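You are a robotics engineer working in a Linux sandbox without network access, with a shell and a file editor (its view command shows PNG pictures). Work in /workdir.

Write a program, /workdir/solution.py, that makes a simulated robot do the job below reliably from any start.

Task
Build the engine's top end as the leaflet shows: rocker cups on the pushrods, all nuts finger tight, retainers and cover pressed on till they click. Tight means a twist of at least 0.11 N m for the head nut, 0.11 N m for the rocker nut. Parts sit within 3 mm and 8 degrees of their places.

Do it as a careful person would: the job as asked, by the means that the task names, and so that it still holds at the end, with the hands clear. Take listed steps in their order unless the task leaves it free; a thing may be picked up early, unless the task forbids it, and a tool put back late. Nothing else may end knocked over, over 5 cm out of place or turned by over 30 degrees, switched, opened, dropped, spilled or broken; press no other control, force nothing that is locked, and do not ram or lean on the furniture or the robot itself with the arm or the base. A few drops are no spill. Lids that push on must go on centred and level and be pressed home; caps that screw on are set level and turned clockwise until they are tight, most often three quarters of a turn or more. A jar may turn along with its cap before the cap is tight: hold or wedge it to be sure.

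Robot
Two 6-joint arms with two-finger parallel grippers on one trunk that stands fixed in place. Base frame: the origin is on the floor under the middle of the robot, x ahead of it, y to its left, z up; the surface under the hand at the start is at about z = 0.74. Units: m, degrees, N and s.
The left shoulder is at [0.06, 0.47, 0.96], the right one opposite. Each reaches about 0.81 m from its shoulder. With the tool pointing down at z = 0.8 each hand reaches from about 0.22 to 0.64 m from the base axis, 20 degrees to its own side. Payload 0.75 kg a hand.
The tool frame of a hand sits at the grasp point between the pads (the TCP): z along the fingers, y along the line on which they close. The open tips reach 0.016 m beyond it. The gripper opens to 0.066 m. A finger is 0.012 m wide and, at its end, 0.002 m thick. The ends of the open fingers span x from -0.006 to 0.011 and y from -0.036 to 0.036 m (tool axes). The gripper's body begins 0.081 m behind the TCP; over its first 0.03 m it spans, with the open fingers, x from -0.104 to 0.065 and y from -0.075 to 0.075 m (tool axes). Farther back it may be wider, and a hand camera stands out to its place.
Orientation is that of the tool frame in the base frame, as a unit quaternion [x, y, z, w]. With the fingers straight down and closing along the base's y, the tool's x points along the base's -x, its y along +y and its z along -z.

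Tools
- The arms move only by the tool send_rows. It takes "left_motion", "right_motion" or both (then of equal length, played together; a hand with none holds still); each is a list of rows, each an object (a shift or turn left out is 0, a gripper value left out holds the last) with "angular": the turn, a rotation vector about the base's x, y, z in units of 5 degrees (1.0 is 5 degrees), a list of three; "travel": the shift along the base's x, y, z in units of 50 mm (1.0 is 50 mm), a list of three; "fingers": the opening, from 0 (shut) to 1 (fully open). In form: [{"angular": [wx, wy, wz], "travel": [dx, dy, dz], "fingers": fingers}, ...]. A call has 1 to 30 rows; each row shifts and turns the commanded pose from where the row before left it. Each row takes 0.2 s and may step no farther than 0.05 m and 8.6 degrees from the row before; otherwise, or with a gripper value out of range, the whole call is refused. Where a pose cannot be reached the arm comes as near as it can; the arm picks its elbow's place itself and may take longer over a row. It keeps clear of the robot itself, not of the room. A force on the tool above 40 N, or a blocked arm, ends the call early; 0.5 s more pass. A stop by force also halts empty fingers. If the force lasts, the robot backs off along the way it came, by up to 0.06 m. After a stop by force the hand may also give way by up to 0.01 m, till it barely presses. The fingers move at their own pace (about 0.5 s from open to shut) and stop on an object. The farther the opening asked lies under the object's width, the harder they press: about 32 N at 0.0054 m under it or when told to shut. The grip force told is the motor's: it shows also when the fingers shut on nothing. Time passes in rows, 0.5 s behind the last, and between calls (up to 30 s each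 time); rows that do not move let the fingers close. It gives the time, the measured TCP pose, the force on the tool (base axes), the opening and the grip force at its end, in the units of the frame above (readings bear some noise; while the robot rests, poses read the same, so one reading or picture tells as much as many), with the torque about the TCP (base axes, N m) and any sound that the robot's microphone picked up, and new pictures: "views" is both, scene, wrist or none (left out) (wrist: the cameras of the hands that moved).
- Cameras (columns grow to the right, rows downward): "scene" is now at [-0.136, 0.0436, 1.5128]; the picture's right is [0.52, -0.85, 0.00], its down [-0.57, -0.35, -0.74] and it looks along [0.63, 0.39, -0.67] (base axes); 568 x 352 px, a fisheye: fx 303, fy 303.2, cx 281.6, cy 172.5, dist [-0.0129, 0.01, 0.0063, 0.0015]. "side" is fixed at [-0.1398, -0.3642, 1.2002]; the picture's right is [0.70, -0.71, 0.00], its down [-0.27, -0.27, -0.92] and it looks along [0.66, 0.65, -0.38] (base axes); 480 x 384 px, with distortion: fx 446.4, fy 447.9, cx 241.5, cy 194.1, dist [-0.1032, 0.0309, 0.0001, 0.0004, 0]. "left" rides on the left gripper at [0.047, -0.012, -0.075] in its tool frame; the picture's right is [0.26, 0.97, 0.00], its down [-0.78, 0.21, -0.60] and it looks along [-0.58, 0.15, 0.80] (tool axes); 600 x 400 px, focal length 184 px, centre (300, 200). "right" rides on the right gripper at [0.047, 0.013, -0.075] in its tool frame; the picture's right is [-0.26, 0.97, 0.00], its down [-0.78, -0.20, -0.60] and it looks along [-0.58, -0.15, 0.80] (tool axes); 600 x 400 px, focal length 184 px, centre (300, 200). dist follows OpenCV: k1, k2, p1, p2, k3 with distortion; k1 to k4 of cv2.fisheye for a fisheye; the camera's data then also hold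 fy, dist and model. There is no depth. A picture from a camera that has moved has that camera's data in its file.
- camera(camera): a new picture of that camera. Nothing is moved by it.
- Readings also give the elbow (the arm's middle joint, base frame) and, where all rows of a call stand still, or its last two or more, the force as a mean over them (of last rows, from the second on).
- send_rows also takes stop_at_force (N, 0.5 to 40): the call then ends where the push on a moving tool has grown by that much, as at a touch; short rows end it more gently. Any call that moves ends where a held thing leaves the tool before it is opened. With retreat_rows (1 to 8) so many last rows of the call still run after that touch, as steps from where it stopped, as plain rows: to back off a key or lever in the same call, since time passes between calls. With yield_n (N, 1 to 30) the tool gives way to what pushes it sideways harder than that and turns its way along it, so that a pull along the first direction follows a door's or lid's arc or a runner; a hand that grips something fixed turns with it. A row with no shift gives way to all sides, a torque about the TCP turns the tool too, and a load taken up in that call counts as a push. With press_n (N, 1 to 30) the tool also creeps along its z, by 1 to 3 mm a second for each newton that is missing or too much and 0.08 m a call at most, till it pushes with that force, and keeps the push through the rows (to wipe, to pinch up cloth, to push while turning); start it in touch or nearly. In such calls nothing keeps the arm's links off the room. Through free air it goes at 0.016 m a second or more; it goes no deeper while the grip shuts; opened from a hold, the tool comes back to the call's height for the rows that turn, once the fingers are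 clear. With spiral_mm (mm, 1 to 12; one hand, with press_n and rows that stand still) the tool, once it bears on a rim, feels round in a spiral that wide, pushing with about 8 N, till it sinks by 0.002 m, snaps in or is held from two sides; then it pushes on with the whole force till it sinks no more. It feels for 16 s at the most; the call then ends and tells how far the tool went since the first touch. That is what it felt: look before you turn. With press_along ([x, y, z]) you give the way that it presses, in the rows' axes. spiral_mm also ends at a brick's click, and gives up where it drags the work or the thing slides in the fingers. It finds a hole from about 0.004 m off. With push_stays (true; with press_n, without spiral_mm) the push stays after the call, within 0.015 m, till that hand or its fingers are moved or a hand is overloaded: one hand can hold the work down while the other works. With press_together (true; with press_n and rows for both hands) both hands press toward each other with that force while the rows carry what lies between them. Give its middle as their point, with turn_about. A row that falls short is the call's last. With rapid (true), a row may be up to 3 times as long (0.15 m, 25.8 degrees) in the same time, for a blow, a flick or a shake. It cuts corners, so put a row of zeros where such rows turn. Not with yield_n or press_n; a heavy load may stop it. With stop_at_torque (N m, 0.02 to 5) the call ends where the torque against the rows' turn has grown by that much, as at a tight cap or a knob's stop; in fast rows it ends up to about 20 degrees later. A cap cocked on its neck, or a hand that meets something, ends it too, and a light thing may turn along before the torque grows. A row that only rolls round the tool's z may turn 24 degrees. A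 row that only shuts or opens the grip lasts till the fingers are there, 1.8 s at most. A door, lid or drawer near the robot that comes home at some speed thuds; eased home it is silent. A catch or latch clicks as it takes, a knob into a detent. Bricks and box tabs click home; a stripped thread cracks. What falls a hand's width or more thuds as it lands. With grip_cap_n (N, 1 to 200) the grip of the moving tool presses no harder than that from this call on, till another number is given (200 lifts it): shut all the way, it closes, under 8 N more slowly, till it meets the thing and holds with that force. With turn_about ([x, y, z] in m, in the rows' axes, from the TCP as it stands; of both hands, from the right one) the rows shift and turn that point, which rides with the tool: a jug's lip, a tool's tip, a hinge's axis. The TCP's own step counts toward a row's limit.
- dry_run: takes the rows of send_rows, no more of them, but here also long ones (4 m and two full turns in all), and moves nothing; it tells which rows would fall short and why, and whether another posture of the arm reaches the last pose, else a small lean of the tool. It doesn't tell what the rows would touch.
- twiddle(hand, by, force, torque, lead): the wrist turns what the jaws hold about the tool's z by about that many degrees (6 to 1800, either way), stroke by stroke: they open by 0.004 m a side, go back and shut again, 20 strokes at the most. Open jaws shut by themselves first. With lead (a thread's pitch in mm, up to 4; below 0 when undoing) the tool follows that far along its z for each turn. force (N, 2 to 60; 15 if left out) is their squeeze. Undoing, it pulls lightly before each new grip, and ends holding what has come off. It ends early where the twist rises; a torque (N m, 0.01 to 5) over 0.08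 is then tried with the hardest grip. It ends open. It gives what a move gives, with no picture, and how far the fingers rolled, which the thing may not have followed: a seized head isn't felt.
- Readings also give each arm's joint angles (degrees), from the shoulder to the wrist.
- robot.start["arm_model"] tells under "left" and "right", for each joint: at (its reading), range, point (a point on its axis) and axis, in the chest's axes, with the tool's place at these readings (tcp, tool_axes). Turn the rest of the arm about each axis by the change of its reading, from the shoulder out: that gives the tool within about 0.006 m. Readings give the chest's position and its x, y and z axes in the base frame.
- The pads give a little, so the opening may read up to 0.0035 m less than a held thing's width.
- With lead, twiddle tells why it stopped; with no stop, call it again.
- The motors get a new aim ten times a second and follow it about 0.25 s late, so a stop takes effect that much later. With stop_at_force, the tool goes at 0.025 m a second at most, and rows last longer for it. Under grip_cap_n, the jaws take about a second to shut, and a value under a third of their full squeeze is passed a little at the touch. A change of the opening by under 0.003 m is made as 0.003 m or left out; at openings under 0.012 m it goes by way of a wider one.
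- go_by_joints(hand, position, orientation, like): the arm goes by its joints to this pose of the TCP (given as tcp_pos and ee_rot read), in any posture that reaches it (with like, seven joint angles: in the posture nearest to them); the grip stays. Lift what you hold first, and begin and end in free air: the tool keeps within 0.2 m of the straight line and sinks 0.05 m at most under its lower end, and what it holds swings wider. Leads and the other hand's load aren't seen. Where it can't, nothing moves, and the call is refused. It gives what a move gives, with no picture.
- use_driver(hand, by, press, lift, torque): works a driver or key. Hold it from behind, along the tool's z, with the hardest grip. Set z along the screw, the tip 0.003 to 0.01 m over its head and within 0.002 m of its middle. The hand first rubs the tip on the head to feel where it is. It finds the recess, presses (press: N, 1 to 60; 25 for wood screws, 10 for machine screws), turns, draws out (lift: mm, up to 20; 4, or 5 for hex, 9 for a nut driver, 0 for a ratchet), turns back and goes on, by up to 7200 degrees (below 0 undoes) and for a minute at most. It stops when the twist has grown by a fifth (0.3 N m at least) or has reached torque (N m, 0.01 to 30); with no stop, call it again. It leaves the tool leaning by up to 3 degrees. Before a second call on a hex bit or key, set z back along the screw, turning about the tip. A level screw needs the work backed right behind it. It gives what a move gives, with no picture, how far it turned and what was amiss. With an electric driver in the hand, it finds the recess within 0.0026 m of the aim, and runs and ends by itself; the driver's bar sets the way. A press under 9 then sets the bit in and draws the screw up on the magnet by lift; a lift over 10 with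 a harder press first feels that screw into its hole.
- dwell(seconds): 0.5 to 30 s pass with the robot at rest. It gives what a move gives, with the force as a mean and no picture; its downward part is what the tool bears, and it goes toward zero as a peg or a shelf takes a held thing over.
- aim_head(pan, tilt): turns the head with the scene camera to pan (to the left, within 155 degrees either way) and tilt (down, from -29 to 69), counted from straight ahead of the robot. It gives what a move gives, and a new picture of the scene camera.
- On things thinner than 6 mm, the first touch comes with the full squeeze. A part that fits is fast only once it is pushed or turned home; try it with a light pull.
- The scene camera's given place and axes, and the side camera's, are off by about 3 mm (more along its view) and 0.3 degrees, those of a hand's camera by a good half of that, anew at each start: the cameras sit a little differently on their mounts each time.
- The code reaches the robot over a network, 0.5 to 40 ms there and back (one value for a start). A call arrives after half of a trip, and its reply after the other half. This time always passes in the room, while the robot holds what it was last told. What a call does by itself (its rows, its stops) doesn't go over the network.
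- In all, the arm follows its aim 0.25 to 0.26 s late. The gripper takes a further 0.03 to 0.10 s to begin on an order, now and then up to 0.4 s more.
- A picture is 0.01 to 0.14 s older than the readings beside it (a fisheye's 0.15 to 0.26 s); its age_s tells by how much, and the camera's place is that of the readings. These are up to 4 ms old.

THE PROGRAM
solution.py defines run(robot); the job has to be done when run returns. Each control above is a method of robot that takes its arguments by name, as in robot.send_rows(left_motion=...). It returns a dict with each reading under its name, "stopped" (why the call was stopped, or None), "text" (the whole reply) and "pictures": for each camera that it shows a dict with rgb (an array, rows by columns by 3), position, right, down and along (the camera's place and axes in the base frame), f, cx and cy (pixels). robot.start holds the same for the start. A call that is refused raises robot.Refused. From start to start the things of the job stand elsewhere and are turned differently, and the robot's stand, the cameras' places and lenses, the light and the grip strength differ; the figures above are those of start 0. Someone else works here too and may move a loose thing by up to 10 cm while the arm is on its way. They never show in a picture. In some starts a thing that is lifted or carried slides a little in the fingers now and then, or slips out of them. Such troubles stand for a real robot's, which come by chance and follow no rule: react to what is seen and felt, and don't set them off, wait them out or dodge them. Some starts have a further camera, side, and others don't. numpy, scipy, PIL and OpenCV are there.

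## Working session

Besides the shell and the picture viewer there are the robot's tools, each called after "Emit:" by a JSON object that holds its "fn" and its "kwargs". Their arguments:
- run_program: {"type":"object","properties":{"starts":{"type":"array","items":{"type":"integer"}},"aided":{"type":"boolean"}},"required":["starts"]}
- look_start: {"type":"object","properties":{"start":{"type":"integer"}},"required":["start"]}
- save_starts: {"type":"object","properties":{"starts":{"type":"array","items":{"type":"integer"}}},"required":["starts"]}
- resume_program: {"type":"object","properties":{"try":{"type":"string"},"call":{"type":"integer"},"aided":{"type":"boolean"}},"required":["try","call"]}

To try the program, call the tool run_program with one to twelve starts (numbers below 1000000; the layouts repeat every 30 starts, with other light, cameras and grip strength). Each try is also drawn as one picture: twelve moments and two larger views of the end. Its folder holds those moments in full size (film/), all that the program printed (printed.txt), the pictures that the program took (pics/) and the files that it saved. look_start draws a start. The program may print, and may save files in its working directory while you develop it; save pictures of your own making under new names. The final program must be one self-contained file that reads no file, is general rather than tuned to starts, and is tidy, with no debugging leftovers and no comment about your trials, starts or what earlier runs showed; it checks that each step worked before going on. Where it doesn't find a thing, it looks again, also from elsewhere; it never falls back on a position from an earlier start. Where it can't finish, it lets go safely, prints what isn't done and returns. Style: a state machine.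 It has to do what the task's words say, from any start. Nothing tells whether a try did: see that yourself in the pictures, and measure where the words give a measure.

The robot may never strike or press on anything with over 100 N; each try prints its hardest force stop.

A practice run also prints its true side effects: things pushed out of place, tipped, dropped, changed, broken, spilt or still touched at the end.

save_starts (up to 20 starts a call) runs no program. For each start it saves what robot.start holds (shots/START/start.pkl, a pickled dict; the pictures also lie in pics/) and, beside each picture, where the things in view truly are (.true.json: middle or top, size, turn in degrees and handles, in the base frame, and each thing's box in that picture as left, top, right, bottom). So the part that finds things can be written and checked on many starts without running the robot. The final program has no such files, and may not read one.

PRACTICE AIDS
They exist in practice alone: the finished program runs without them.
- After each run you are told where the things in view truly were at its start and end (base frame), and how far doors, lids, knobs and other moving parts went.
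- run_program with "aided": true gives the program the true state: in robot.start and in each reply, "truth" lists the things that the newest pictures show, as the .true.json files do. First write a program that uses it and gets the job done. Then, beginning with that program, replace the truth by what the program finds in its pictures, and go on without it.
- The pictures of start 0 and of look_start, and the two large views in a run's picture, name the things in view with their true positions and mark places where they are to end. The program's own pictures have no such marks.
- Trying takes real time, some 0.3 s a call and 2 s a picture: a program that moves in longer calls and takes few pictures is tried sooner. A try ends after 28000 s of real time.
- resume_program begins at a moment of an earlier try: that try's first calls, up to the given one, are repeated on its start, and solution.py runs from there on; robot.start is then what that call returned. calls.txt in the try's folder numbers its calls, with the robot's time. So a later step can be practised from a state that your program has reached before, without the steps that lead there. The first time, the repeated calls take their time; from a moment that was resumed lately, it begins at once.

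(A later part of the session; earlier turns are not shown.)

```bash
cd /workdir; cat src/k_work.py
```

```text
# ------------------------------------------------------------------ the work

TIGHT = 0.11        # N m
LIFTABLE = 435.0    # the longest lever at which the shoulder lifts the cylinder head
TRIES = 16


class Job:
    """One part and its seat, which is given in the frame of the thing that it goes on."""

    def __init__(self, thing, base, seat, gates, stop):
        self.thing, self.kind, self.base, self.seat = thing, thing.kind, base, seat
        self.gates = gates    # the heights over its seat at which the part meets a stud or a hole
        self.stop = stop      # the height to which the hand lowers it
        self.until = stop     # and where it lets go, if the hand cannot follow so far
        self.yaw = 0.0
        self.bias = (0, 0)    # how far beside its seat it is aimed
        self.home = None      # where it was laid out
        self.refuted = []     # spots that looked like it, and were something else
        self.fast = not (self.kind.pitch or self.kind.clicks)
        self.tries = 0
        self.idle = []        # the wrist's twist while the nut runs freely
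        self.strokes = 0


def list_jobs(kit):
    block, head = kit[BLOCK][0], kit[CYLINDER_HEAD][0]
    steps = [(DOWEL, block, DOWEL_HOLES, -8.0, (8.0,), -1.5),
             (GASKET, block, [(0, 0)], 0.0, (STUD, 12.0), 4.5),
             (CYLINDER_HEAD, block, [(0, 0)], 2.0, (STUD - 2, 10.0), -3.0),
             (HEAD_NUT, block, STUDS, HEAD + 2, (STUD - HEAD - 2,), 7.2),
             (SPRING, head, VALVES, HEAD + 5.4, (32.1, 7.0), -1.0),
             (RETAINER, head, VALVES, HEAD + 27.8, (9.7,), 0.0),
             (PUSHROD, head, PUSHROD_HOLES, -37.5, (HEAD + 42.9, 39.5), -1.0),
             (ROCKER, head, ROCKER_STUDS, HEAD + 39.0, (18.9,), -1.0),
             (ROCKER_NUT, head, ROCKER_STUDS, HEAD + 51.5, (6.4,), 6.3),
             (COVER, head, [(0, 0)], HEAD, (68.0, 6.5), -1.0)]
    return [Job(thing, base, flat(x, y, z), gates, stop)
            for kind, base, places, z, gates, stop in steps for thing, (x, y) in zip(kit[kind], places)]


def likeliest(misses):
    """Where to aim next, after a part has landed on a rim at each of these offsets from its seat."""
    grid = np.mgrid[-2:2.1:0.2, -2:2.1:0.2].reshape(2, -1).T
    odds = np.exp(-(grid ** 2).sum(1) / 0.8)
    for miss in misses:
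        odds *= 1 - 0.7 * np.exp(-((grid - miss) ** 2).sum(1) / 0.8)
    return grid[odds.argmax()]


class Builder:
    """The state machine. Each state is a method that does one step, checks it, and names the next state."""

    def __init__(self, robot):
        self.robot = robot
        self.hand = Hand(robot)
        self.arm, self.world = self.hand.arm, self.hand.world
        self.scout = Scout(robot, self.hand)
        self.jobs, self.job = [], None
        self.state = "survey"

    def step(self):
        try:
            self.state = getattr(self, self.state)()
        except (Trouble, self.robot.Refused, ValueError) as trouble:
            print(f"{self.state}: {trouble}")
            if self.job is None or self.state in ("give_up", "finish"):
                self.state = "report"
            else:
                self.job.tries += 1
                self.state = "recover" if self.job.tries < TRIES else "give_up"

    # what the states share

    def seat(self):
        return self.world.pose(self.job.base) @ self.job.seat

    def offset(self):
        """The part's pose, seen from its seat."""
        return inverse(self.seat()) @ self.world.pose(self.job.thing)

    def height(self):
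        return self.offset()[2, 3]

    def aside(self):
        return norm(self.offset()[:2, 3])

    def aim(self, height):
        """The tool's pose that holds the part at this height over its seat."""
        return self.seat() @ flat(*self.job.bias, height, self.job.yaw) @ inverse(self.job.thing.pose)

    def is_threaded(self):
        """Whether the part sits on its stud or in its hole, however far down."""
        return self.aside() < 3.5 and self.height() < self.job.gates[0] + 1.5 and lean(self.offset()) < 12 * DEG

    def is_home(self):
        turn = abs(heading(self.offset())) if self.job.kind.keyed else 0.0
        return is_seen(self.job.thing) and self.aside() < 2.5 and self.height() < 2.8 and max(lean(self.offset()), turn) < 7 * DEG

    def move_part(self, height, free=False):
        self.hand.line(self.aim(height), 3.0, self.job.thing.pose[:3, 3], look=True, free=free)

    def line_up(self, height, within, free=True):
        return self.hand.home_in(lambda: self.aim(height), within, 2.0, 5, point=self.job.thing.pose[:3, 3], free=free)

    def sink(self, goal, stride=12.0):
        """Lowers the part in strides; tells whether it got near the goal."""
        while True:
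            start = self.height()
            self.move_part(max(goal, start - stride))
            if self.height() < goal + 2.5:
                return True
            if self.height() > start - 1.3:
                return False

    def feel(self):
        """Lets the part find its way off a rim."""
        self.arm.spiral()
        self.shaken()
        self.hand.look()

    def shaken(self, share=1.0):
        """The block stands loose, and may shift when it is pushed."""
        self.world.loosen(self.block, share * slack((0.5, 0.5, 0.02), (0.01, 0.01, 0.3)))

    def shut(self):
        kind = self.job.kind
        self.hand.fingers(0, grip_cap_n=kind.force)
        self.hand.grip_gap = self.arm.gap
        if not -3.6 - 3 * (not self.grip.serves and kind is ROCKER) < self.arm.gap - self.grip.width < 2.4:
            self.world.shunned.append(self.world.tool())
            self.job.refuted += [carry(self.world.pose(self.job.thing), kind.middle)] * (self.arm.gap < 2)
            self.job.thing.least = SEEN
            raise Trouble(f"the fingers missed the {kind.name}")

    def plan_grip(self, give=0.0):
        job, world, thing, kind = self.job, self.world, self.job.thing, self.job.kind
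        pose, threaded = world.pose(thing), self.is_threaded()
        room = Room(world, [thing] + [other for other in world.things if other.kind is STAND and kind is GASKET], give)
        if lean(pose) < 40 * DEG:
            target = raised(self.seat(), max(job.stop, 0)) if kind.keyed and not threaded else None
            return choose_grip(world, room, thing, [0] if kind.pitch and threaded else range(0, 52, 4), target)
        ends = [choose_side_grip(world, room, kind, end) for end in [pose] + [pose @ kind.over_end] * kind.even]
        if ends[-1][0] < ends[0][0]:
            world.turn_over(thing)
        return min(ends, key=lambda end: end[0])[1]

    def set_down(self):
        """Lets go of the part in the open, and returns the pose in which it should settle there."""
        hand, world, thing, opening = self.hand, self.world, self.job.thing, min(OPEN, self.arm.gap + 7)
        tool, pose = choose_spot(world, thing, self.scout.ground, opening)
        hand.travel(raised(tool, 25))
        hand.home_in(lambda: tool, 4.0, 1.2, 3, 4.0, free=False)
        world.lay(thing, pose)
        if thing.kind.weight:
            hand.bear(0.0)
            self.arm.relax()
        hand.fingers(opening)
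        tool = world.tool()
        back = -tool[:3, 2] * (1, 1, abs(tool[2, 1]) < 0.5)    # a finger that lies over the part tips it back as it leaves
        hand.line(frame(tool[:3, 3] + 18 * unit(back), tool[:3, :3]), 3.0, free=False)
        self.withdraw()
        return pose

    def pull_out(self):
        rise = self.job.gates[0] + 12 - self.height() if self.aside() < 15 else 15.0
        self.hand.line(self.hand.drawn_in(raised(self.world.tool(), max(rise, 3.0))), 5.0, look=True, free=False)

    def view_seat(self):
        self.hand.view(self.job.thing, stances_round(self.seat()[:3, 3] + self.job.kind.height * UP, (0, 30), (45, 70), (0, 15)))

    def withdraw(self, spare=22.0):
        """Draws the open fingers up till they are over the part."""
        world, thing = self.world, self.job.thing
        top = carry(world.pose(thing), thing.kind.skin)[:, 2].max()
        rise = np.clip(top + spare - carry(world.tool(), (0, 0, TIP))[2], 5, 90)
        self.hand.line(self.hand.drawn_in(raised(world.tool(), rise)), 6.0, look=True, free=False)

    # the states

    def survey(self):
        self.scout.clear_view()
        kit = self.scout.find_kit()
        self.scout.gauge_arm(kit)
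        self.block, self.tray = kit[BLOCK][0], kit[TRAY][0]
        self.scout.turned_round(self.block)
        self.jobs = list_jobs(kit)
        return "next"

    def next(self):
        if not self.jobs:
            return "finish"
        self.job, self.world.shunned = self.jobs[0], []
        thing = self.job.thing
        if not thing.watched:
            thing.watched = True
            self.world.loosen(thing, slack((0.7, 0.7, 0.1), (0.2, 0.2, 1)))
        self.job.home = self.world.pose(thing)
        return "approach"

    def approach(self):
        """Brings the open fingers over the part, and makes sure that it is there."""
        hand, world, thing, kind = self.hand, self.world, self.job.thing, self.job.kind
        grip = self.plan_grip() or self.plan_grip(give=4.0)
        if grip is None:
            print(f"approach: there is no way to grip the {kind.name} as it seems to lie")
            self.job.refuted.append(carry(world.pose(thing), kind.middle))
            return "search"
        self.grip, planned = grip, world.pose(thing)
        hand.travel(self.grip.tool(planned, self.grip.depth + 30), self.grip.opening)
        if kind.keyed and kind.tints and kind is not COVER and not self.is_threaded() and self.scout.turned_round(thing):
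            return "approach"
        if not is_seen(thing):
            return "search"
        change = difference(world.pose(thing), planned)
        return "approach" if norm(change[:3]) > 12 or kind.closings and norm(change[3:]) > 12 * DEG else "grasp"

    def search(self):
        """The part has been moved, or has fallen; it may have fallen into its place."""
        job, world, thing = self.job, self.world, self.job.thing
        job.tries += 1
        if job.tries >= TRIES:
            return "give_up"
        around, thing.least = world.pose(thing)[:3, 3], SEEN
        if self.aside() < 40:
            world.put(thing, job.base, job.seat @ flat(yaw=job.yaw), slack((0.7, 0.7, 1.5), (1, 1, 4)))
            self.view_seat()
            if is_seen(thing):
                return "check" if job.fast and self.is_home() else "approach"
        else:
            around = (around + job.home[:3, 3]) / 2
        world.lay(thing, job.home)
        self.scout.find_again(thing, around, job.home, job.refuted)
        return "approach"

    def grasp(self):
        job, hand, world, thing, kind, grip = self.job, self.hand, self.world, self.job.thing, self.job.kind, self.grip
        hand.home_in(lambda: grip.tool(world.pose(thing), grip.depth + 5), 2.2, 3.0, 3, 8.0)
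        if thing.support is not None and thing.support < 0.25:
            self.withdraw(40)
            return "search"
        hand.home_in(lambda: grip.tool(world.pose(thing)), 1.6, 1.3, 3, 4.0, free=False)
        threaded = self.is_threaded()
        if kind.pitch and threaded:
            return "screw"
        self.shut()
        if norm(difference(world.pose(thing), job.home)[:3]) < 8:
            job.home = world.pose(thing)
        world.pinch(thing, grip.spot)
        self.clicks, job.until = self.arm.clicks, job.stop
        if threaded:
            job.yaw = heading(self.offset()) if not kind.period else 0.0
            return "insert"
        return "lift"

    def lift(self):
        job, hand, world = self.job, self.hand, self.world
        if job.kind.weight:
            self.slide_nearer(LIFTABLE - 20 * job.tries)
        start = world.tool()
        hand.bear(job.kind.weight)
        hand.line(raised(start, job.kind.rise), 5.0, look=True, free=False)
        world.loosen(self.tray, slack((0.2, 0.2, 0.01), (0.01, 0.01, 0.05)))
        if world.tool()[2, 3] < start[2, 3] + job.kind.rise / 2:
            hand.bear(0.0)
            hand.line(start, 5.0, look=True, free=False)
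            job.tries += 1
            return "lift" if job.tries < TRIES else "give_up"
        if job.kind is GASKET and job.home[2, 3] < TABLE + 30 and not any(t.kind is STAND for t in world.things):
            world.add(STAND, job.home)
        return "carry" if self.grip.serves else "regrip"

    def regrip(self):
        """Sets the part down to take it anew; one that has fallen over is stood up on the way."""
        job = self.job
        job.tries += 1
        if job.tries >= TRIES:
            return "give_up"
        return "approach" if self.scout.look_close(job.thing, self.set_down()) else "search"

    def slide_nearer(self, limit):
        """The shoulder cannot lift the cylinder head from far out, so it is first slid inward over the table."""
        hand, world = self.hand, self.world
        room, (points, sizes) = Room(world), hand.body([self.arm.gap])
        for _ in range(3):
            start = world.tool()
            best, inward = (lever(world, start) - 5, None), unit((world.chain.shoulder - start[:3, 3]) * (1, 1, 0))
            if best[0] < limit - 5:
                return
            for bearing in np.radians(range(-75, 76, 15)):
                for distance in range(6, 130, 6):
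                    tool = frame(start[:3, 3] + distance * spin(bearing * UP) @ inward, start[:3, :3])
                    q = world.solve(tool, self.arm.q)
                    if q is None or abs(q[4]) < 7 * DEG or room.clearance(carry(raised(tool, 8), points), sizes) < 4:
                        break
                    cost = max(lever(world, tool), limit - 12) + 0.03 * distance
                    best = min(best, (cost, tool), key=lambda pair: pair[0])
            if best[1] is None:
                return
            hand.line(best[1], 4.0, look=True, free=False)

    def choose_yaw(self):
        """The handiest way round to bring the part down to where it is let go; None if the hand does not fit there."""
        job, world, kind = self.job, self.world, self.job.kind
        room, best = Room(world), (math.inf, None)
        for job.yaw in [0.0] if kind.keyed else np.radians(range(0, 360, 10)):
            cost = stance_cost(world, room, self.aim(max(job.until, 0)), kind.width + 8, job.gates[0] + 10 - max(job.until, 0))
            bends = [world.wrist_bend(self.aim(height)) for height in (job.until, job.gates[0] + 22)]
            if cost is not None and not kind.keyed:
                cost += max(0.0, 25 - min(bends) / DEG)
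            if cost is not None and kind is PUSHROD:
                back = inverse(world.pose(job.base))
                eye = (back @ self.aim(job.gates[0] + 15) @ world.mount)[:3, 3]
                cost += 3 * job.base.shape.hides(eye, carry(job.seat, [(0, 0, job.gates[0] + 15)]), 2.0)[0]
            if cost is not None and cost < best[0]:
                best = cost, job.yaw
        return best[1]

    def carry(self):
        job, hand, world, kind = self.job, self.hand, self.world, self.job.kind
        job.bias = (0, 0)
        for job.until in [job.stop] + [job.gates[0] - 28] * (kind is PUSHROD):
            yaw = self.choose_yaw()
            if yaw is not None:
                break
        else:
            return "regrip"
        job.yaw = yaw
        hover = self.aim(job.gates[0] + 22)
        if kind is CYLINDER_HEAD:
            beside = [frame(hover[:3, 3] + distance * spin(bearing * UP)[:, 0], hover[:3, :3])
                      for distance in (110, 150) for bearing in np.radians(range(0, 360, 20))]
            hand.view(job.base, [tool for tool in beside if lever(world, tool) < LIFTABLE and abs(world.wrist_bend(tool)) > 10 * DEG])
        hand.travel(self.aim(job.gates[0] + 22))
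        if job.base.support is not None and job.base.support < 0.25:
            raise Trouble(f"the {job.base.kind.name} is not where it was")
        return "start_nut" if kind.pitch else "insert"

    def insert(self):
        job = self.job
        for gate in job.gates:
            if job.until < gate < self.height() + 2.5 and job.kind is PUSHROD and gate == job.gates[0]:
                self.feed_rod(gate)
            elif job.until < gate < self.height() + 2.5:
                self.pass_gate(gate, gate == job.gates[0])
        near = max(job.until, 0) + (4.5 if job.kind.clicks else 3)
        if not self.sink(job.until) and self.height() > near and job.kind is not PUSHROD:
            self.feel()
            if self.height() > near:
                raise Trouble(f"the {job.kind.name} does not go home")
        return "press" if job.kind.clicks else "release"

    def pass_gate(self, gate, first):
        """Gets the part over the tip of a stud, or into the mouth of a hole. A hard push on the rim would swing it
        round between the pads, so it is rather lifted and aimed anew."""
        job, misses = self.job, []
        within = 2.5 if first and job.kind is COVER else 0.6
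        if not first and self.height() > gate + 5:
            self.sink(gate + 3)
        for attempt in range(8):
            if first or attempt or self.aside() > 1.0:
                self.line_up(gate + 3, within, first)
            misses.append(self.offset()[:2, 3])
            if self.sink(max(gate - 6, job.stop), 8.0 if job.kind.tints else 4.0) or self.height() < gate - 3:
                return
            if attempt % 4 == 3:
                self.feel()
                if self.height() < gate - 3:
                    return
            if lean(self.offset()) > 10 * DEG:
                raise Trouble(f"the {job.kind.name} has swung round in the fingers")
            job.bias = likeliest(misses)
        raise Trouble(f"the {job.kind.name} does not go on")

    def feed_rod(self, gate):
        """A pushrod that is pushed beside its hole skids off, so it goes down by steps that hardly press."""
        for _ in range(6):
            if self.height() < gate + 15:
                self.move_part(gate + 22)
            self.world.sight_rod(self.hand.picture, self.job.thing)
            self.line_up(gate + 9, 1.5)
            self.line_up(gate + 4, 0.8)
            stalls = 0
            while stalls < 2 and self.aside() < (1.6 if self.height() > gate - 2 else 3.0):
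                start = self.height()
                self.move_part(start - 3.5)
                stalls += self.height() > start - 1.3
                if self.height() < gate - 7:
                    return
        raise Trouble("the pushrod does not find its hole")

    def start_nut(self):
        """Sets a nut on the tip of its stud."""
        job = self.job
        for _ in range(6):
            self.line_up(job.gates[0] + 2.2, 0.6)
            self.move_part(job.stop - 2.0)
            if self.height() > job.stop + 1.0:
                self.move_part(job.stop - 3.0)
            if self.aside() < 0.85 and self.height() < job.stop + 1.2:
                upright = lean(inverse(self.seat()) @ self.world.tool() @ frame(axes=pointing(0))) < 3.5 * DEG
                return "screw" if upright and abs(job.thing.pose[0, 3]) < 2.5 else "release"
        raise Trouble(f"the {job.kind.name} does not sit on its stud")

    def over_nut(self):
        """The upright pose of the tool, nearest to the present one, that grips the nut by two flats."""
        pose, yaw = self.world.pose(self.job.thing), facing(self.world.tool())
        return grip_pose(self.job.kind, pose, pointing(yaw + wrap(heading(pose) - yaw, 60 * DEG)))

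    def take_nut(self):
        if not self.hand.held:
            miss = difference(self.world.tool(), self.over_nut())
            if norm(miss[:2]) > 1.0 or abs(miss[2]) > 1.5 or norm(miss[3:5]) > 2 * DEG or abs(miss[5]) > 7 * DEG:
                self.hand.home_in(self.over_nut, 1.0, 1.5, 3, free=False)
            self.shut()

    def leave_nut(self, height):
        job = self.job
        pose = job.seat @ flat(z=max(height, 0.0), yaw=facing(self.world.tool()) - heading(self.seat()))
        self.world.put(job.thing, job.base, pose, slack((0.15, 0.15, 0.8), (0.3, 0.3, 14)))
        self.shaken(0.4)

    def roll_limit(self, way):
        """How far the last joint can turn one way before the hand's body meets something."""
        room, q = Room(self.world), self.arm.q.copy()
        while way * q[5] < 150 * DEG and room.clearance(carry(self.world.tool(q + way * np.eye(6)[5] * 0.2), BODY)) > 12:
            q[5] += way * 5 * DEG
        return q[5]

    def screw(self):
        """One stroke: the fingers roll the nut on, let go of it and roll back."""
        job, arm, kind = self.job, self.arm, self.job.kind
        self.take_nut()
        height, first, high = min(self.height(), job.stop), arm.q[5], self.roll_limit(1)
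        free = arm.roll(self.roll_limit(-1), kind.pitch, stop_at_torque=0.08)
        job.idle += [arm.twist()] * free
        self.hand.note(False)
        self.leave_nut(height - kind.pitch * (first - arm.q[5]) / (2 * math.pi))
        arm.roll(high - (high - arm.aim[5]) % (60 * DEG), opening=kind.width + 9, look=True)
        self.hand.note(True)
        job.strokes += 1
        if not free and self.height() < 2.0:
            return "tighten"
        if job.strokes % 14 == 0:
            raise Trouble(f"the {kind.name} does not run down")
        return "screw"

    def tighten(self):
        """Turns the nut on by small steps, till the wrist feels well over the twist asked for or the pads give way."""
        job, arm = self.job, self.arm
        self.take_nut()
        idle, gap, twists, best = max(np.median(job.idle or [0.04]), 0.0), arm.gap, [0.0], 0.0
        while len(twists) < 32 and best < 1.6 * TIGHT and arm.gap < gap + 0.7:
            arm.roll(arm.aim[5] - 2.5 * DEG)
            twists.append(arm.twist() - idle)
            best = np.mean(twists[-2:])
        job.fast = best > 1.25 * TIGHT
        self.hand.note(False)
        self.leave_nut(0.0)
        self.hand.fingers(job.kind.width + 9, look=not job.fast)
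        if not job.fast:
            job.tries += 1
            return "screw" if job.tries < TRIES else "give_up"
        self.withdraw()
        return "check"

    def press(self):
        if self.arm.clicks == self.clicks:
            self.arm.press(32)
        self.job.fast = self.arm.clicks > self.clicks
        self.shaken()
        self.hand.note(False)
        return "release"

    def release(self):
        job, hand = self.job, self.hand
        self.world.hand_over(job.thing, job.base)
        self.world.loosen(job.thing, slack((0.7, 0.7, 3.0 if job.kind is GASKET else 1.2), 0.7 if job.kind.tints else 2))
        if job.kind.weight:
            hand.bear(0.0)
            self.arm.relax()
        self.shaken()
        hand.fingers(min(OPEN, job.kind.width + 9))
        self.withdraw()
        return "check"

    def check(self):
        """Looks whether the part has stayed in its place."""
        job, world, thing, kind = self.job, self.world, self.job.thing, self.job.kind
        for again in (False, True):
            if again and not is_seen(thing):
                self.view_seat()
            if job.fast and not self.is_home():
                seat = self.seat() @ flat(yaw=0.0 if kind.keyed else heading(self.offset()))
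                world.reconsider(self.hand.picture, thing, seat, slack((0.4, 0.4, 0.8), (1, 1, 2)), -0.08)
        if not is_seen(thing):
            return "search"
        if job.fast and self.is_home():
            if kind is CYLINDER_HEAD:
                world.put(thing, job.base, job.seat, slack((0.4, 0.4, 0.4), (0.1, 0.1, 0.3)))
            else:
                world.put(thing, job.base, job.seat @ flat(yaw=heading(self.offset())), slack(0.1, 0.1))
                thing.watched = False
            self.jobs.pop(0)
            return "next"
        if kind.pitch and not job.fast and self.is_threaded():
            job.tries += 1
            return "approach" if job.tries < TRIES else "give_up"
        raise Trouble(f"the {kind.name} is not home")

    def recover(self):
        """Gets the hand back into free air, with the part or without it."""
        job, hand, world, thing = self.job, self.hand, self.world, self.job.thing
        self.arm.relax()
        hand.note(False)
        if hand.has_lost_hold():
            world.hand_over(thing, None)
            world.loosen(thing, slack(3, 5))
            hand.bear(0.0)
            hand.fingers(self.grip.opening)
            self.withdraw()
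            return "search"
        if hand.held:
            self.pull_out()
            return "regrip" if not self.grip.serves or job.tries % 3 == 0 and not job.kind.tints else "carry"
        hand.fingers(min(OPEN, job.kind.width + job.kind.spare))
        self.withdraw()
        return "approach"

    def give_up(self):
        """Sets down what the hand holds, or leaves it where it is guided."""
        if self.hand.held and self.is_threaded():
            self.release()
        elif self.hand.held and not self.hand.has_lost_hold():
            self.arm.relax()
            self.hand.note(False)
            self.pull_out()
            self.set_down()
        return "finish"

    def finish(self):
        self.hand.travel(LOOKOUT, look=False)
        return "report"

    def report(self):
        if self.job is None:
            print("Not done: nothing has been fitted.")
        elif self.jobs:
            print("Not done:", ", ".join(job.kind.name for job in self.jobs))
        else:
            print("The top end is built.")
        return None


def run(robot):
    builder = Builder(robot)
    while builder.state:
        builder.step()
```

```bash
cd /workdir; cat src/h_hand.py src/j_plan.py; cat dev/x19.py
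```

```text
# ------------------------------------------------------------------ moving the hand among the things


class Trouble(Exception):
    """A step did not work out."""


class Room:
    """All that the hand may run into; in a tight corner, things may have to give by a few millimetres."""

    def __init__(self, world, without=(), give=0.0):
        self.give = give
        self.items = [(thing.kind, inverse(world.pose(thing)), norm(thing.kind.skin, axis=1).max())
                      for thing in world.things if thing.parent != HAND and thing not in without] + [(PLINTH, np.eye(4), math.inf)]

    def clearance(self, points, sizes=0.0, enough=30.0):
        sizes = np.broadcast_to(sizes, len(points))
        least = min(enough, (points[:, 2] - TABLE - sizes).min())
        for kind, back, radius in self.items:
            local = carry(back, points)
            near = norm(local, axis=1) - sizes < radius + least
            if near.any():
                least = min(least, (kind.shape.distance(local[near]) - sizes[near]).min() + self.give)
        return least

    def floor(self, points):
        """The height of what lies uppermost at each of these places."""
        tops = [kind.shape.top(carry(back, points)) + inverse(back)[2, 3] for kind, back, _ in self.items if kind not in (LEAFLET, PLINTH)]
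        return np.max(tops + [np.full(len(points), TABLE)], axis=0)

    def bears(self, kind, pose):
        """Whether a thing at pose rests on something and runs into nothing."""
        return self.clearance(carry(raised(pose, 3.5), kind.skin)) > -2.0 and self.clearance(carry(pose, kind.skin)) < 3.0


class Hand:
    """The left hand: it goes to true poses, and looks."""

    def __init__(self, robot):
        self.robot = robot
        self.arm = Arm(robot)
        self.world = World(self.arm.chain, robot.start)
        self.picture = None
        self.grip_gap = 0.0    # between the pads, when they shut on what they hold

    @property
    def held(self):
        return next((thing for thing in self.world.things if thing.parent == HAND), None)

    def has_lost_hold(self):
        return self.held and self.arm.gap < self.grip_gap - 3.5

    def bear(self, weight):
        """A change of the payload bends the arm in a way that the readings do not show."""
        change = weight - self.arm.stiction.payload
        self.world.spread[OFFSETS, OFFSETS] += np.diag(np.radians([0.005, 0.03, 0.03, 0.06, 0.06, 0.02]) * change) ** 2
        self.arm.stiction.payload = weight

    def note(self, look):
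        """Takes in the arm's newest reply."""
        self.world.arm_is_at(self.arm.q)
        if look:
            data = self.arm.reply.get("pictures", {}).get("left") or self.robot.camera(camera="left")["pictures"]["left"]
            self.picture = Picture(data)
            self.world.study(self.picture, self.arm.gap)

    def look(self):
        self.arm.reply.pop("pictures", None)
        self.note(True)

    def follow(self, path, opening=None, look=False, free=True):
        done = self.arm.follow(path, opening, look, free)
        if self.has_lost_hold():
            self.note(False)
            raise Trouble(f"the {self.held.kind.name} has left the fingers")
        self.note(look)
        return done

    def fingers(self, opening, look=False, **options):
        self.arm.fingers(opening, look, **options)
        self.note(look)

    def line(self, goal, step=8.0, point=(0, 0, TIP), still=0.7, **options):
        """Goes straight to goal. Wrist joints that would turn by less than `still` degrees stay at rest, since they
        move in jerks; so does a wrist that cannot follow. The arm's big joints bring a point of the tool to its place."""
        world, now, start = self.world, self.arm.q, self.world.tool()
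        change = difference(goal, start)
        count = int(max(norm(change[:3]) / step, norm(change[3:]) / (6 * DEG))) + 1
        poses, path = [nudged(start, share * change) for share in np.arange(1, count + 1) / count], [now]
        for pose in poses:
            q = world.solve(pose, path[-1])
            path.append(path[-1] if q is None else q)
        path = np.array(path[1:])
        resting = abs(path[-1] - now) < np.radians([0, 0, 0, still, still, still])
        path[:, resting] = now[resting]
        path = [world.brought(q, point, carry(pose, point)) for q, pose in zip(path, poses)]
        if any(q is None for q in path):
            raise Trouble("a pose is out of reach")
        path = np.array(path)
        idle = abs(path - now).max(0) < 0.025 * DEG
        path[:, idle] = now[idle]
        return self.follow(path, **options)

    def home_in(self, goal, beside, above, tries=4, step=3.0, point=(0, 0, TIP), free=True):
        """Goes to a goal that each new picture corrects, till a point of the tool is near enough to its place."""
        for _ in range(tries):
            self.line(goal(), step, point, look=True, free=free)
            miss = carry(self.world.tool(), point) - carry(goal(), point)
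            if norm(miss[:2]) < beside and abs(miss[2]) < above:
                return True
        return False

    def drawn_in(self, pose):
        """The pose, drawn toward the shoulder as far as it takes to reach it."""
        away = pose[:3, 3] - WRIST * pose[:3, 2] - self.world.chain.shoulder
        allowed = math.sqrt(max((REACH - 16) ** 2 - away[2] ** 2, 0))
        return frame(pose[:3, 3] - unit(away * (1, 1, 0)) * max(0.0, norm(away[:2]) - allowed), pose[:3, :3])

    def risen(self, pose, q, height):
        """The joint readings that far over a pose; where the wrist cannot follow, it stays as it is."""
        if height < 1:
            return q
        pose = self.drawn_in(raised(pose, height))
        above = self.world.solve(pose, q)
        return above if above is not None and abs(above - q).max() < 70 * DEG else self.world.brought(q, (0, 0, 0), pose[:3, 3])

    def body(self, gaps):
        points, sizes = (np.concatenate(part) for part in zip(*[hand_points(gap) for gap in gaps]))
        if self.held:
            skin = carry(self.held.pose, self.held.kind.skin)
            points, sizes = np.r_[points, skin], np.r_[sizes, np.zeros(len(skin))]
        return points, sizes

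    def travel(self, goal, opening=None, look=True):
        """Goes to goal over everything: up, across and down, no higher than it has to."""
        world, room = self.world, Room(self.world)
        start, first, last = world.tool(), self.arm.q, world.solve(goal)
        if last is None:
            raise Trouble("a pose is out of reach")
        points, sizes = self.body([self.arm.gap] if opening is None else np.linspace(self.arm.gap, opening, 3))

        def clearance(q):
            return room.clearance(carry(world.tool(q), points), sizes)

        ends, best = (clearance(first), clearance(last)), (-1e9, None)
        low, high = sorted((start[2, 3], goal[2, 3]))
        for level in [low] + list(np.arange(high, max(high, TABLE + 340) + 1, 20)):
            corners = [first]
            for pose, q in ((start, first), (goal, last)):
                corners.append(self.risen(pose, q, level - pose[2, 3]))
            if any(q is None for q in corners):
                continue
            path, way = self.timed(corners + [last])
            wanted = np.minimum(18, np.minimum(ends[0] - 1.5 + 0.25 * way, ends[1] - 1.5 + 0.25 * (way[-1] - way)))
            spare = min(clearance(q) - need for q, need in zip(path, wanted))
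            if spare > best[0]:
                best = spare, path
            if spare > 0:
                break
        if best[0] < -12 or not self.follow(best[1], opening, look):
            world.shunned.append(goal)
            raise Trouble("the arm's way is barred")

    def usable(self, stances, opening=None):
        room, (points, sizes) = Room(self.world), self.body([opening or self.arm.gap])
        stances = [tool for tool in stances if self.world.solve(tool) is not None and not self.world.shuns(tool)]
        return [tool for tool in stances if room.clearance(carry(tool, points), sizes) > 14]

    def view(self, thing, stances, opening=None):
        """Goes to the one of these poses from which a thing is seen best, and looks."""
        stances, shapes = self.usable(stances, opening), self.world.shapes()
        if stances:
            self.travel(max(stances, key=lambda tool: self.world.length_in_view(self.picture, thing, shapes, tool)), opening)

    def timed(self, corners):
        """Rows through a list of joint angles, slow at the corners; and the way covered at each row."""
        path, way = [], [0.0]
        for a, b in zip(corners, corners[1:]):
            change = difference(self.world.chain.pose(b), self.world.chain.pose(a))
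            length = max(norm(change[:3]), 4.0 * abs(b - a).max() / DEG)
            if length > 0.5:
                count = int(length / 24 + 2.2)
                shares = (1 - np.cos(np.arange(1, count + 1) * math.pi / count)) / 2
                path += [a + share * (b - a) for share in shares]
                way += list(way[-1] + shares * length)
        return (path, np.array(way[1:])) if path else ([corners[-1]], np.zeros(1))
# ------------------------------------------------------------------ choosing grips


def grip_pose(kind, pose, axes, rake=0.0):
    """The tool's pose for taking a thing at pose; with rake, the thing lies that far off the middle of the fingers."""
    tool = frame(carry(pose, kind.at) - axes @ (kind.pinch + (0, rake, 0)), axes)
    lowest = carry(tool, np.concatenate(both_sides(TIP_CORNERS, kind.width + 2 * abs(rake))))[:, 2].min()
    return raised(tool, max(pose[2, 3] + kind.low, TABLE - 0.8) - lowest)


def reach(world, tool):
    return norm(tool[:3, 3] - WRIST * tool[:3, 2] - world.chain.shoulder)


def lever(world, tool):
    """How far out the weight of the hand and its load acts on the shoulder."""
    return norm((tool[:3, 3] - 0.63 * WRIST * tool[:3, 2] - world.chain.shoulder)[:2])


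def stance_cost(world, room, tool, opening, rise):
    """How awkward it is to come down by `rise` to this pose of the tool; None if it cannot be done."""
    if max(reach(world, tool), reach(world, raised(tool, rise))) > REACH + 8:
        return None
    q, above = world.solve(tool), world.solve(raised(tool, rise))
    if q is None or above is None or min(q[2], above[2]) < 30 * DEG or abs(q[4]) < 10 * DEG or max(abs(q[5]), abs(above[5])) > 160 * DEG:
        return None
    points, sizes = hand_points(opening)
    clear = [room.clearance(carry(raised(tool, height), points), sizes, 10) for height in (0, 6, 18)]
    if min(clear) < -1.5:
        return None
    return (3 * max(0.0, 1 - min(clear)) + 0.4 * max(0.0, 7 - min(clear[1:])) + (q[5] / (80 * DEG)) ** 2
            + (q[3] / (50 * DEG)) ** 2 + max(0.0, 45 - q[2] / DEG) / 10 + 12 * world.shuns(tool))


class Grip:
    """A grip on a part that stands upright."""

    def __init__(self, kind, yaw, tilt, roll, rake):
        self.kind, self.yaw, self.tilt, self.roll, self.rake = kind, yaw, tilt, roll, rake
        self.spot = np.r_[kind.at[:2], min(kind.low + 5, kind.height)]    # the point of the part between the pads
        self.width = kind.width
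        self.opening = min(OPEN, kind.width + kind.spare + 2 * abs(rake))
        self.depth = kind.height - kind.low    # how far the fingertips come down beside the part
        self.serves = True                     # the part can be fitted in this grip

    def tool(self, pose, above=0.0):
        """Round things are gripped at a yaw in the room, all others at a yaw of their own."""
        yaw = self.yaw + (heading(pose) if self.kind.closings else 0.0)
        return raised(grip_pose(self.kind, pose, pointing(yaw, self.tilt, self.roll), self.rake), above)


def choose_grip(world, room, thing, tilts, target):
    """The handiest grip on a thing; if a target is given, the same grip must serve there too."""
    kind, pose = thing.kind, world.pose(thing)
    yaws = np.radians([c - 90 for c in kind.closings] if kind.closings else range(-180, 180, 12))
    best = (math.inf, None)
    for rake, roll in ((0, 0), (9, 0), (-9, 0), (18, 0), (-18, 0), (18, 8), (-18, -8), (18, -8), (-18, 8)):
        for tilt in tilts:
            for yaw in yaws:
                cost = abs(tilt - kind.tilt) / 8 + abs(rake) / 3 + abs(roll) + 3 * bool(kind.pitch and tilt)
                grip = Grip(kind, yaw, tilt * DEG, roll * DEG, rake)
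                stances = [grip.tool(pose)] + ([] if target is None else [target @ inverse(pose) @ grip.tool(pose)])
                for tool, opening in zip(stances, (grip.opening, kind.width + 8)):
                    more = stance_cost(world, room, tool, opening, kind.rise) if cost < best[0] else None
                    cost = math.inf if more is None else cost + more
                if cost < best[0]:
                    best = cost, grip
        if kind is not ROCKER:
            break
    return best[1]


class SideGrip:
    """A grip on a part that has fallen over; its yaw counts from the heading of the part's long axis."""

    def __init__(self, kind, yaw, tilt, roll, waist, floor, cramped):
        self.kind, self.yaw, self.tilt, self.roll, self.floor = kind, yaw, tilt, roll, floor
        self.spot = np.array([0.0, 0.0, waist])
        self.width = kind.height if abs(math.sin(yaw)) > 0.7 else kind.width
        self.opening = self.width + (5 if cramped else 11) + 10 * abs(math.sin(2 * yaw))
        self.depth = kind.width
        self.bite = 1 if kind is ROCKER else 2 if cramped else 5    # how far the fingertips reach beyond the spot
        # The hand leans over the part's top for the grip, and may lean the other way to stand the part up.
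        self.turn = -tilt * math.cos(yaw) + (40 if tilt > 0 else 48) * DEG
        self.serves = kind is PUSHROD and tilt < 0 and self.turn > 78 * DEG and 60 < waist < 75 and not roll

    def tool(self, pose, above=0.0):
        long = pose[:3, 1 if self.kind is ROCKER else 2]
        axes = spin(self.roll * long) @ pointing(math.atan2(long[1], long[0]) + self.yaw, self.tilt)
        tool = frame(carry(pose, self.spot) - axes @ (3.3, 0, TIP - self.bite), axes)
        lowest = carry(tool, np.concatenate(both_sides(TIP_CORNERS, self.width)))[:, 2].min()
        return raised(tool, above + max(0.0, self.floor - 0.5 - lowest))


def choose_side_grip(world, room, kind, pose, most=math.inf):
    """The cost of the handiest grip on a fallen part, and that grip; best is one in which the part can be stood up."""
    waists = {PUSHROD: (68, 82, 95), ROCKER: (7,)}.get(kind, [max(kind.height - 7, kind.height / 2)])
    options, best = [], (most, None)
    for yaw in (0, 180, 90, -90)[:4 if kind.size < 25 else 2]:
        for waist in waists if yaw % 180 == 0 else [kind.height / 2]:
            floor = room.floor(carry(pose, [(0, 0, waist)]))[0]
            for skew, roll, cramped in [(0, 0, False)] + [(skew, roll, True) for skew in (0, 20, -20) for roll in (0, 20, -20)]:
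                awkward = 6 * cramped + (abs(skew) + 2 * abs(roll)) / 7
                for tilt in range(-40, 49, 4 + 4 * bool(skew or roll)):
                    grip = SideGrip(kind, (yaw + skew) * DEG, tilt * DEG, roll * DEG, waist, floor, cramped)
                    stands = grip.serves if kind is PUSHROD else kind is not ROCKER and grip.turn > 92 * DEG - kind.topple
                    options.append((awkward + (22 - grip.turn / DEG / 4 if stands else 14 + abs(tilt) / 8 + yaw % 180 / 30), grip))
    for cost, grip in sorted(options, key=lambda option: option[0]):
        more = stance_cost(world, room, grip.tool(pose), grip.opening, 30) if cost < best[0] else None
        if more is not None and cost + more < best[0]:
            best = cost + more, grip
    return best if best[1] else (math.inf, None)


def open_spots(world, room, ground, radius):
    """Level places within easy reach, with as much room round them as may be."""
    places = np.c_[ground[:, :2], room.floor(ground)]
    places = places[np.ptp([room.floor(places + point) for point in disc(radius + 8, 0)], axis=0) < 1]
    others = np.concatenate([carry(inverse(back), kind.skin) for kind, back, _ in room.items])
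    free = np.array([norm((others[others[:, 2] > place[2] + 3] - place)[:, :2], axis=1).min() for place in places])
    score = np.minimum(free, 100) - 0.3 * abs(norm((places - world.chain.shoulder)[:, :2], axis=1) - 400)
    score[(free < radius + 12) | (places[:, 2] > TABLE + 12)] = -np.inf
    spots = []
    while len(spots) < 10 and score.max() > -np.inf:
        spots.append(places[score.argmax()])
        score[norm(places - spots[-1], axis=1) < 40] = -np.inf
    return spots


def choose_spot(world, thing, ground, opening):
    """The tool's pose for letting go of a held part so that it settles as nearly upright as may be, and its pose then."""
    kind, room, wrist = thing.kind, Room(world), -thing.pose[2, :3]
    spots, fingers = open_spots(world, room, ground, kind.size / 2), np.concatenate(both_sides(FINGER, opening))
    for rest in kind.rests:
        lying, best = lean(rest) > 1, (math.inf, None, None)
        if lying and kind is not ROCKER:
            rest = rest @ flat(yaw=math.atan2(rest[2, 1], rest[2, 0]) - math.atan2(wrist[1], wrist[0]))
        for short, drop in [(kind.topple * share, drop) for drop in (0.5, 8, 16) for share in (0, 0.4, 0.7, 1)]:
            held = frame(axes=swing(rest[:3, :3] @ wrist, UP, short)) @ rest
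            tool = held @ inverse(thing.pose)
            height = drop - min(carry(held, kind.skin)[:, 2].min(), carry(tool, fingers)[:, 2].min())
            for place in [flat(*spot, yaw * DEG) for spot in spots for yaw in range(0, 360, 30)] * bool(lean(tool) > 114 * DEG):
                cost = short / DEG / 3 + drop
                more = stance_cost(world, room, raised(place, height) @ tool, opening, 25) if cost < best[0] else None
                cost = math.inf if more is None else cost + more
                if lying and cost < best[0]:
                    cost += choose_side_grip(world, room, kind, place @ rest, min(best[0] - cost, 8 if kind is PUSHROD else 18))[0]
                if cost < best[0]:
                    best = cost, raised(place, height) @ tool, place @ rest
        if best[1] is not None:
            return best[1:]
    raise Trouble(f"there is no room to set the {kind.name} down")
"""closed loop: every part is dropped once early in its carry"""
from h import *
import h,random
KINDS_DROPPED=os.environ.get('KD')
def install(b,rnd,want):
    hand,w,arm=b.hand,b.world,b.arm;done=set();carry_=Builder.carry
    def cut(path,opening=None,look=False,free=True):
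        del hand.follow
        k=rnd.randint(2,7);rows=arm.rows([q+arm.stiction.lead(q,np.sign(q-arm.q)) for q in path[:k+1]])
        rows[max(0,len(rows)-2)]['fingers']=min(1,(arm.gap+10)/OPEN);arm.send(rows+[{}]*3+[{'fingers':0}]*2);arm.relax();hand.note(False)
        raise Trouble('let fall')
    def carry(s):
        if id(s.job) not in done and s.job.kind in want:
            done.add(id(s.job));hand.follow=cut
        try: return carry_(s)
        finally: hand.__dict__.pop('follow',None)
    Builder.carry=carry
def run(robot,want=(DOWEL,GASKET,HEAD_NUT,SPRING,RETAINER,PUSHROD,ROCKER,ROCKER_NUT,COVER),skip=()):
    b=begin(robot);B[0]=b;rnd=random.Random(os.getcwd());h.QUIET[0]=True
    if b.state=='survey':
        b.step();nuts=[j for j in b.jobs if j.kind is HEAD_NUT][1:];b.jobs=[j for j in b.jobs if j not in nuts and j.kind not in skip]
    install(b,rnd,want)
    while b.jobs:
        j,n=b.jobs[0],b.robot.n;h.NOTES.clear()
        go(b,lambda b:b.state in('finish','report') or b.state=='next' and b.job is j and j not in b.jobs)
        ok=j not in b.jobs
        if j.kind in want or not ok: print('%-10s %s n%d+%d T%d'%(j.kind.name,'ok' if ok else 'FAIL',n,b.robot.n-n,j.tries),' '.join(k for i,k in enumerate(h.NOTES) if k not in h.NOTES[max(0,i-3):i] or k[0]!='[')[:200])
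        if not ok:
            if j.kind in(GASKET,CYLINDER_HEAD,SPRING,RETAINER,PUSHROD,ROCKER,ROCKER_NUT): b.jobs=[k for k in b.jobs if k.kind is j.kind or j.kind is SPRING and k.kind is PUSHROD]
            if b.hand.held: b.world.hand_over(j.thing,None);b.hand.fingers(OPEN)
            b.jobs.remove(j);j.thing.watched=False;b.state='next'
    b.state='finish';go(b)
```

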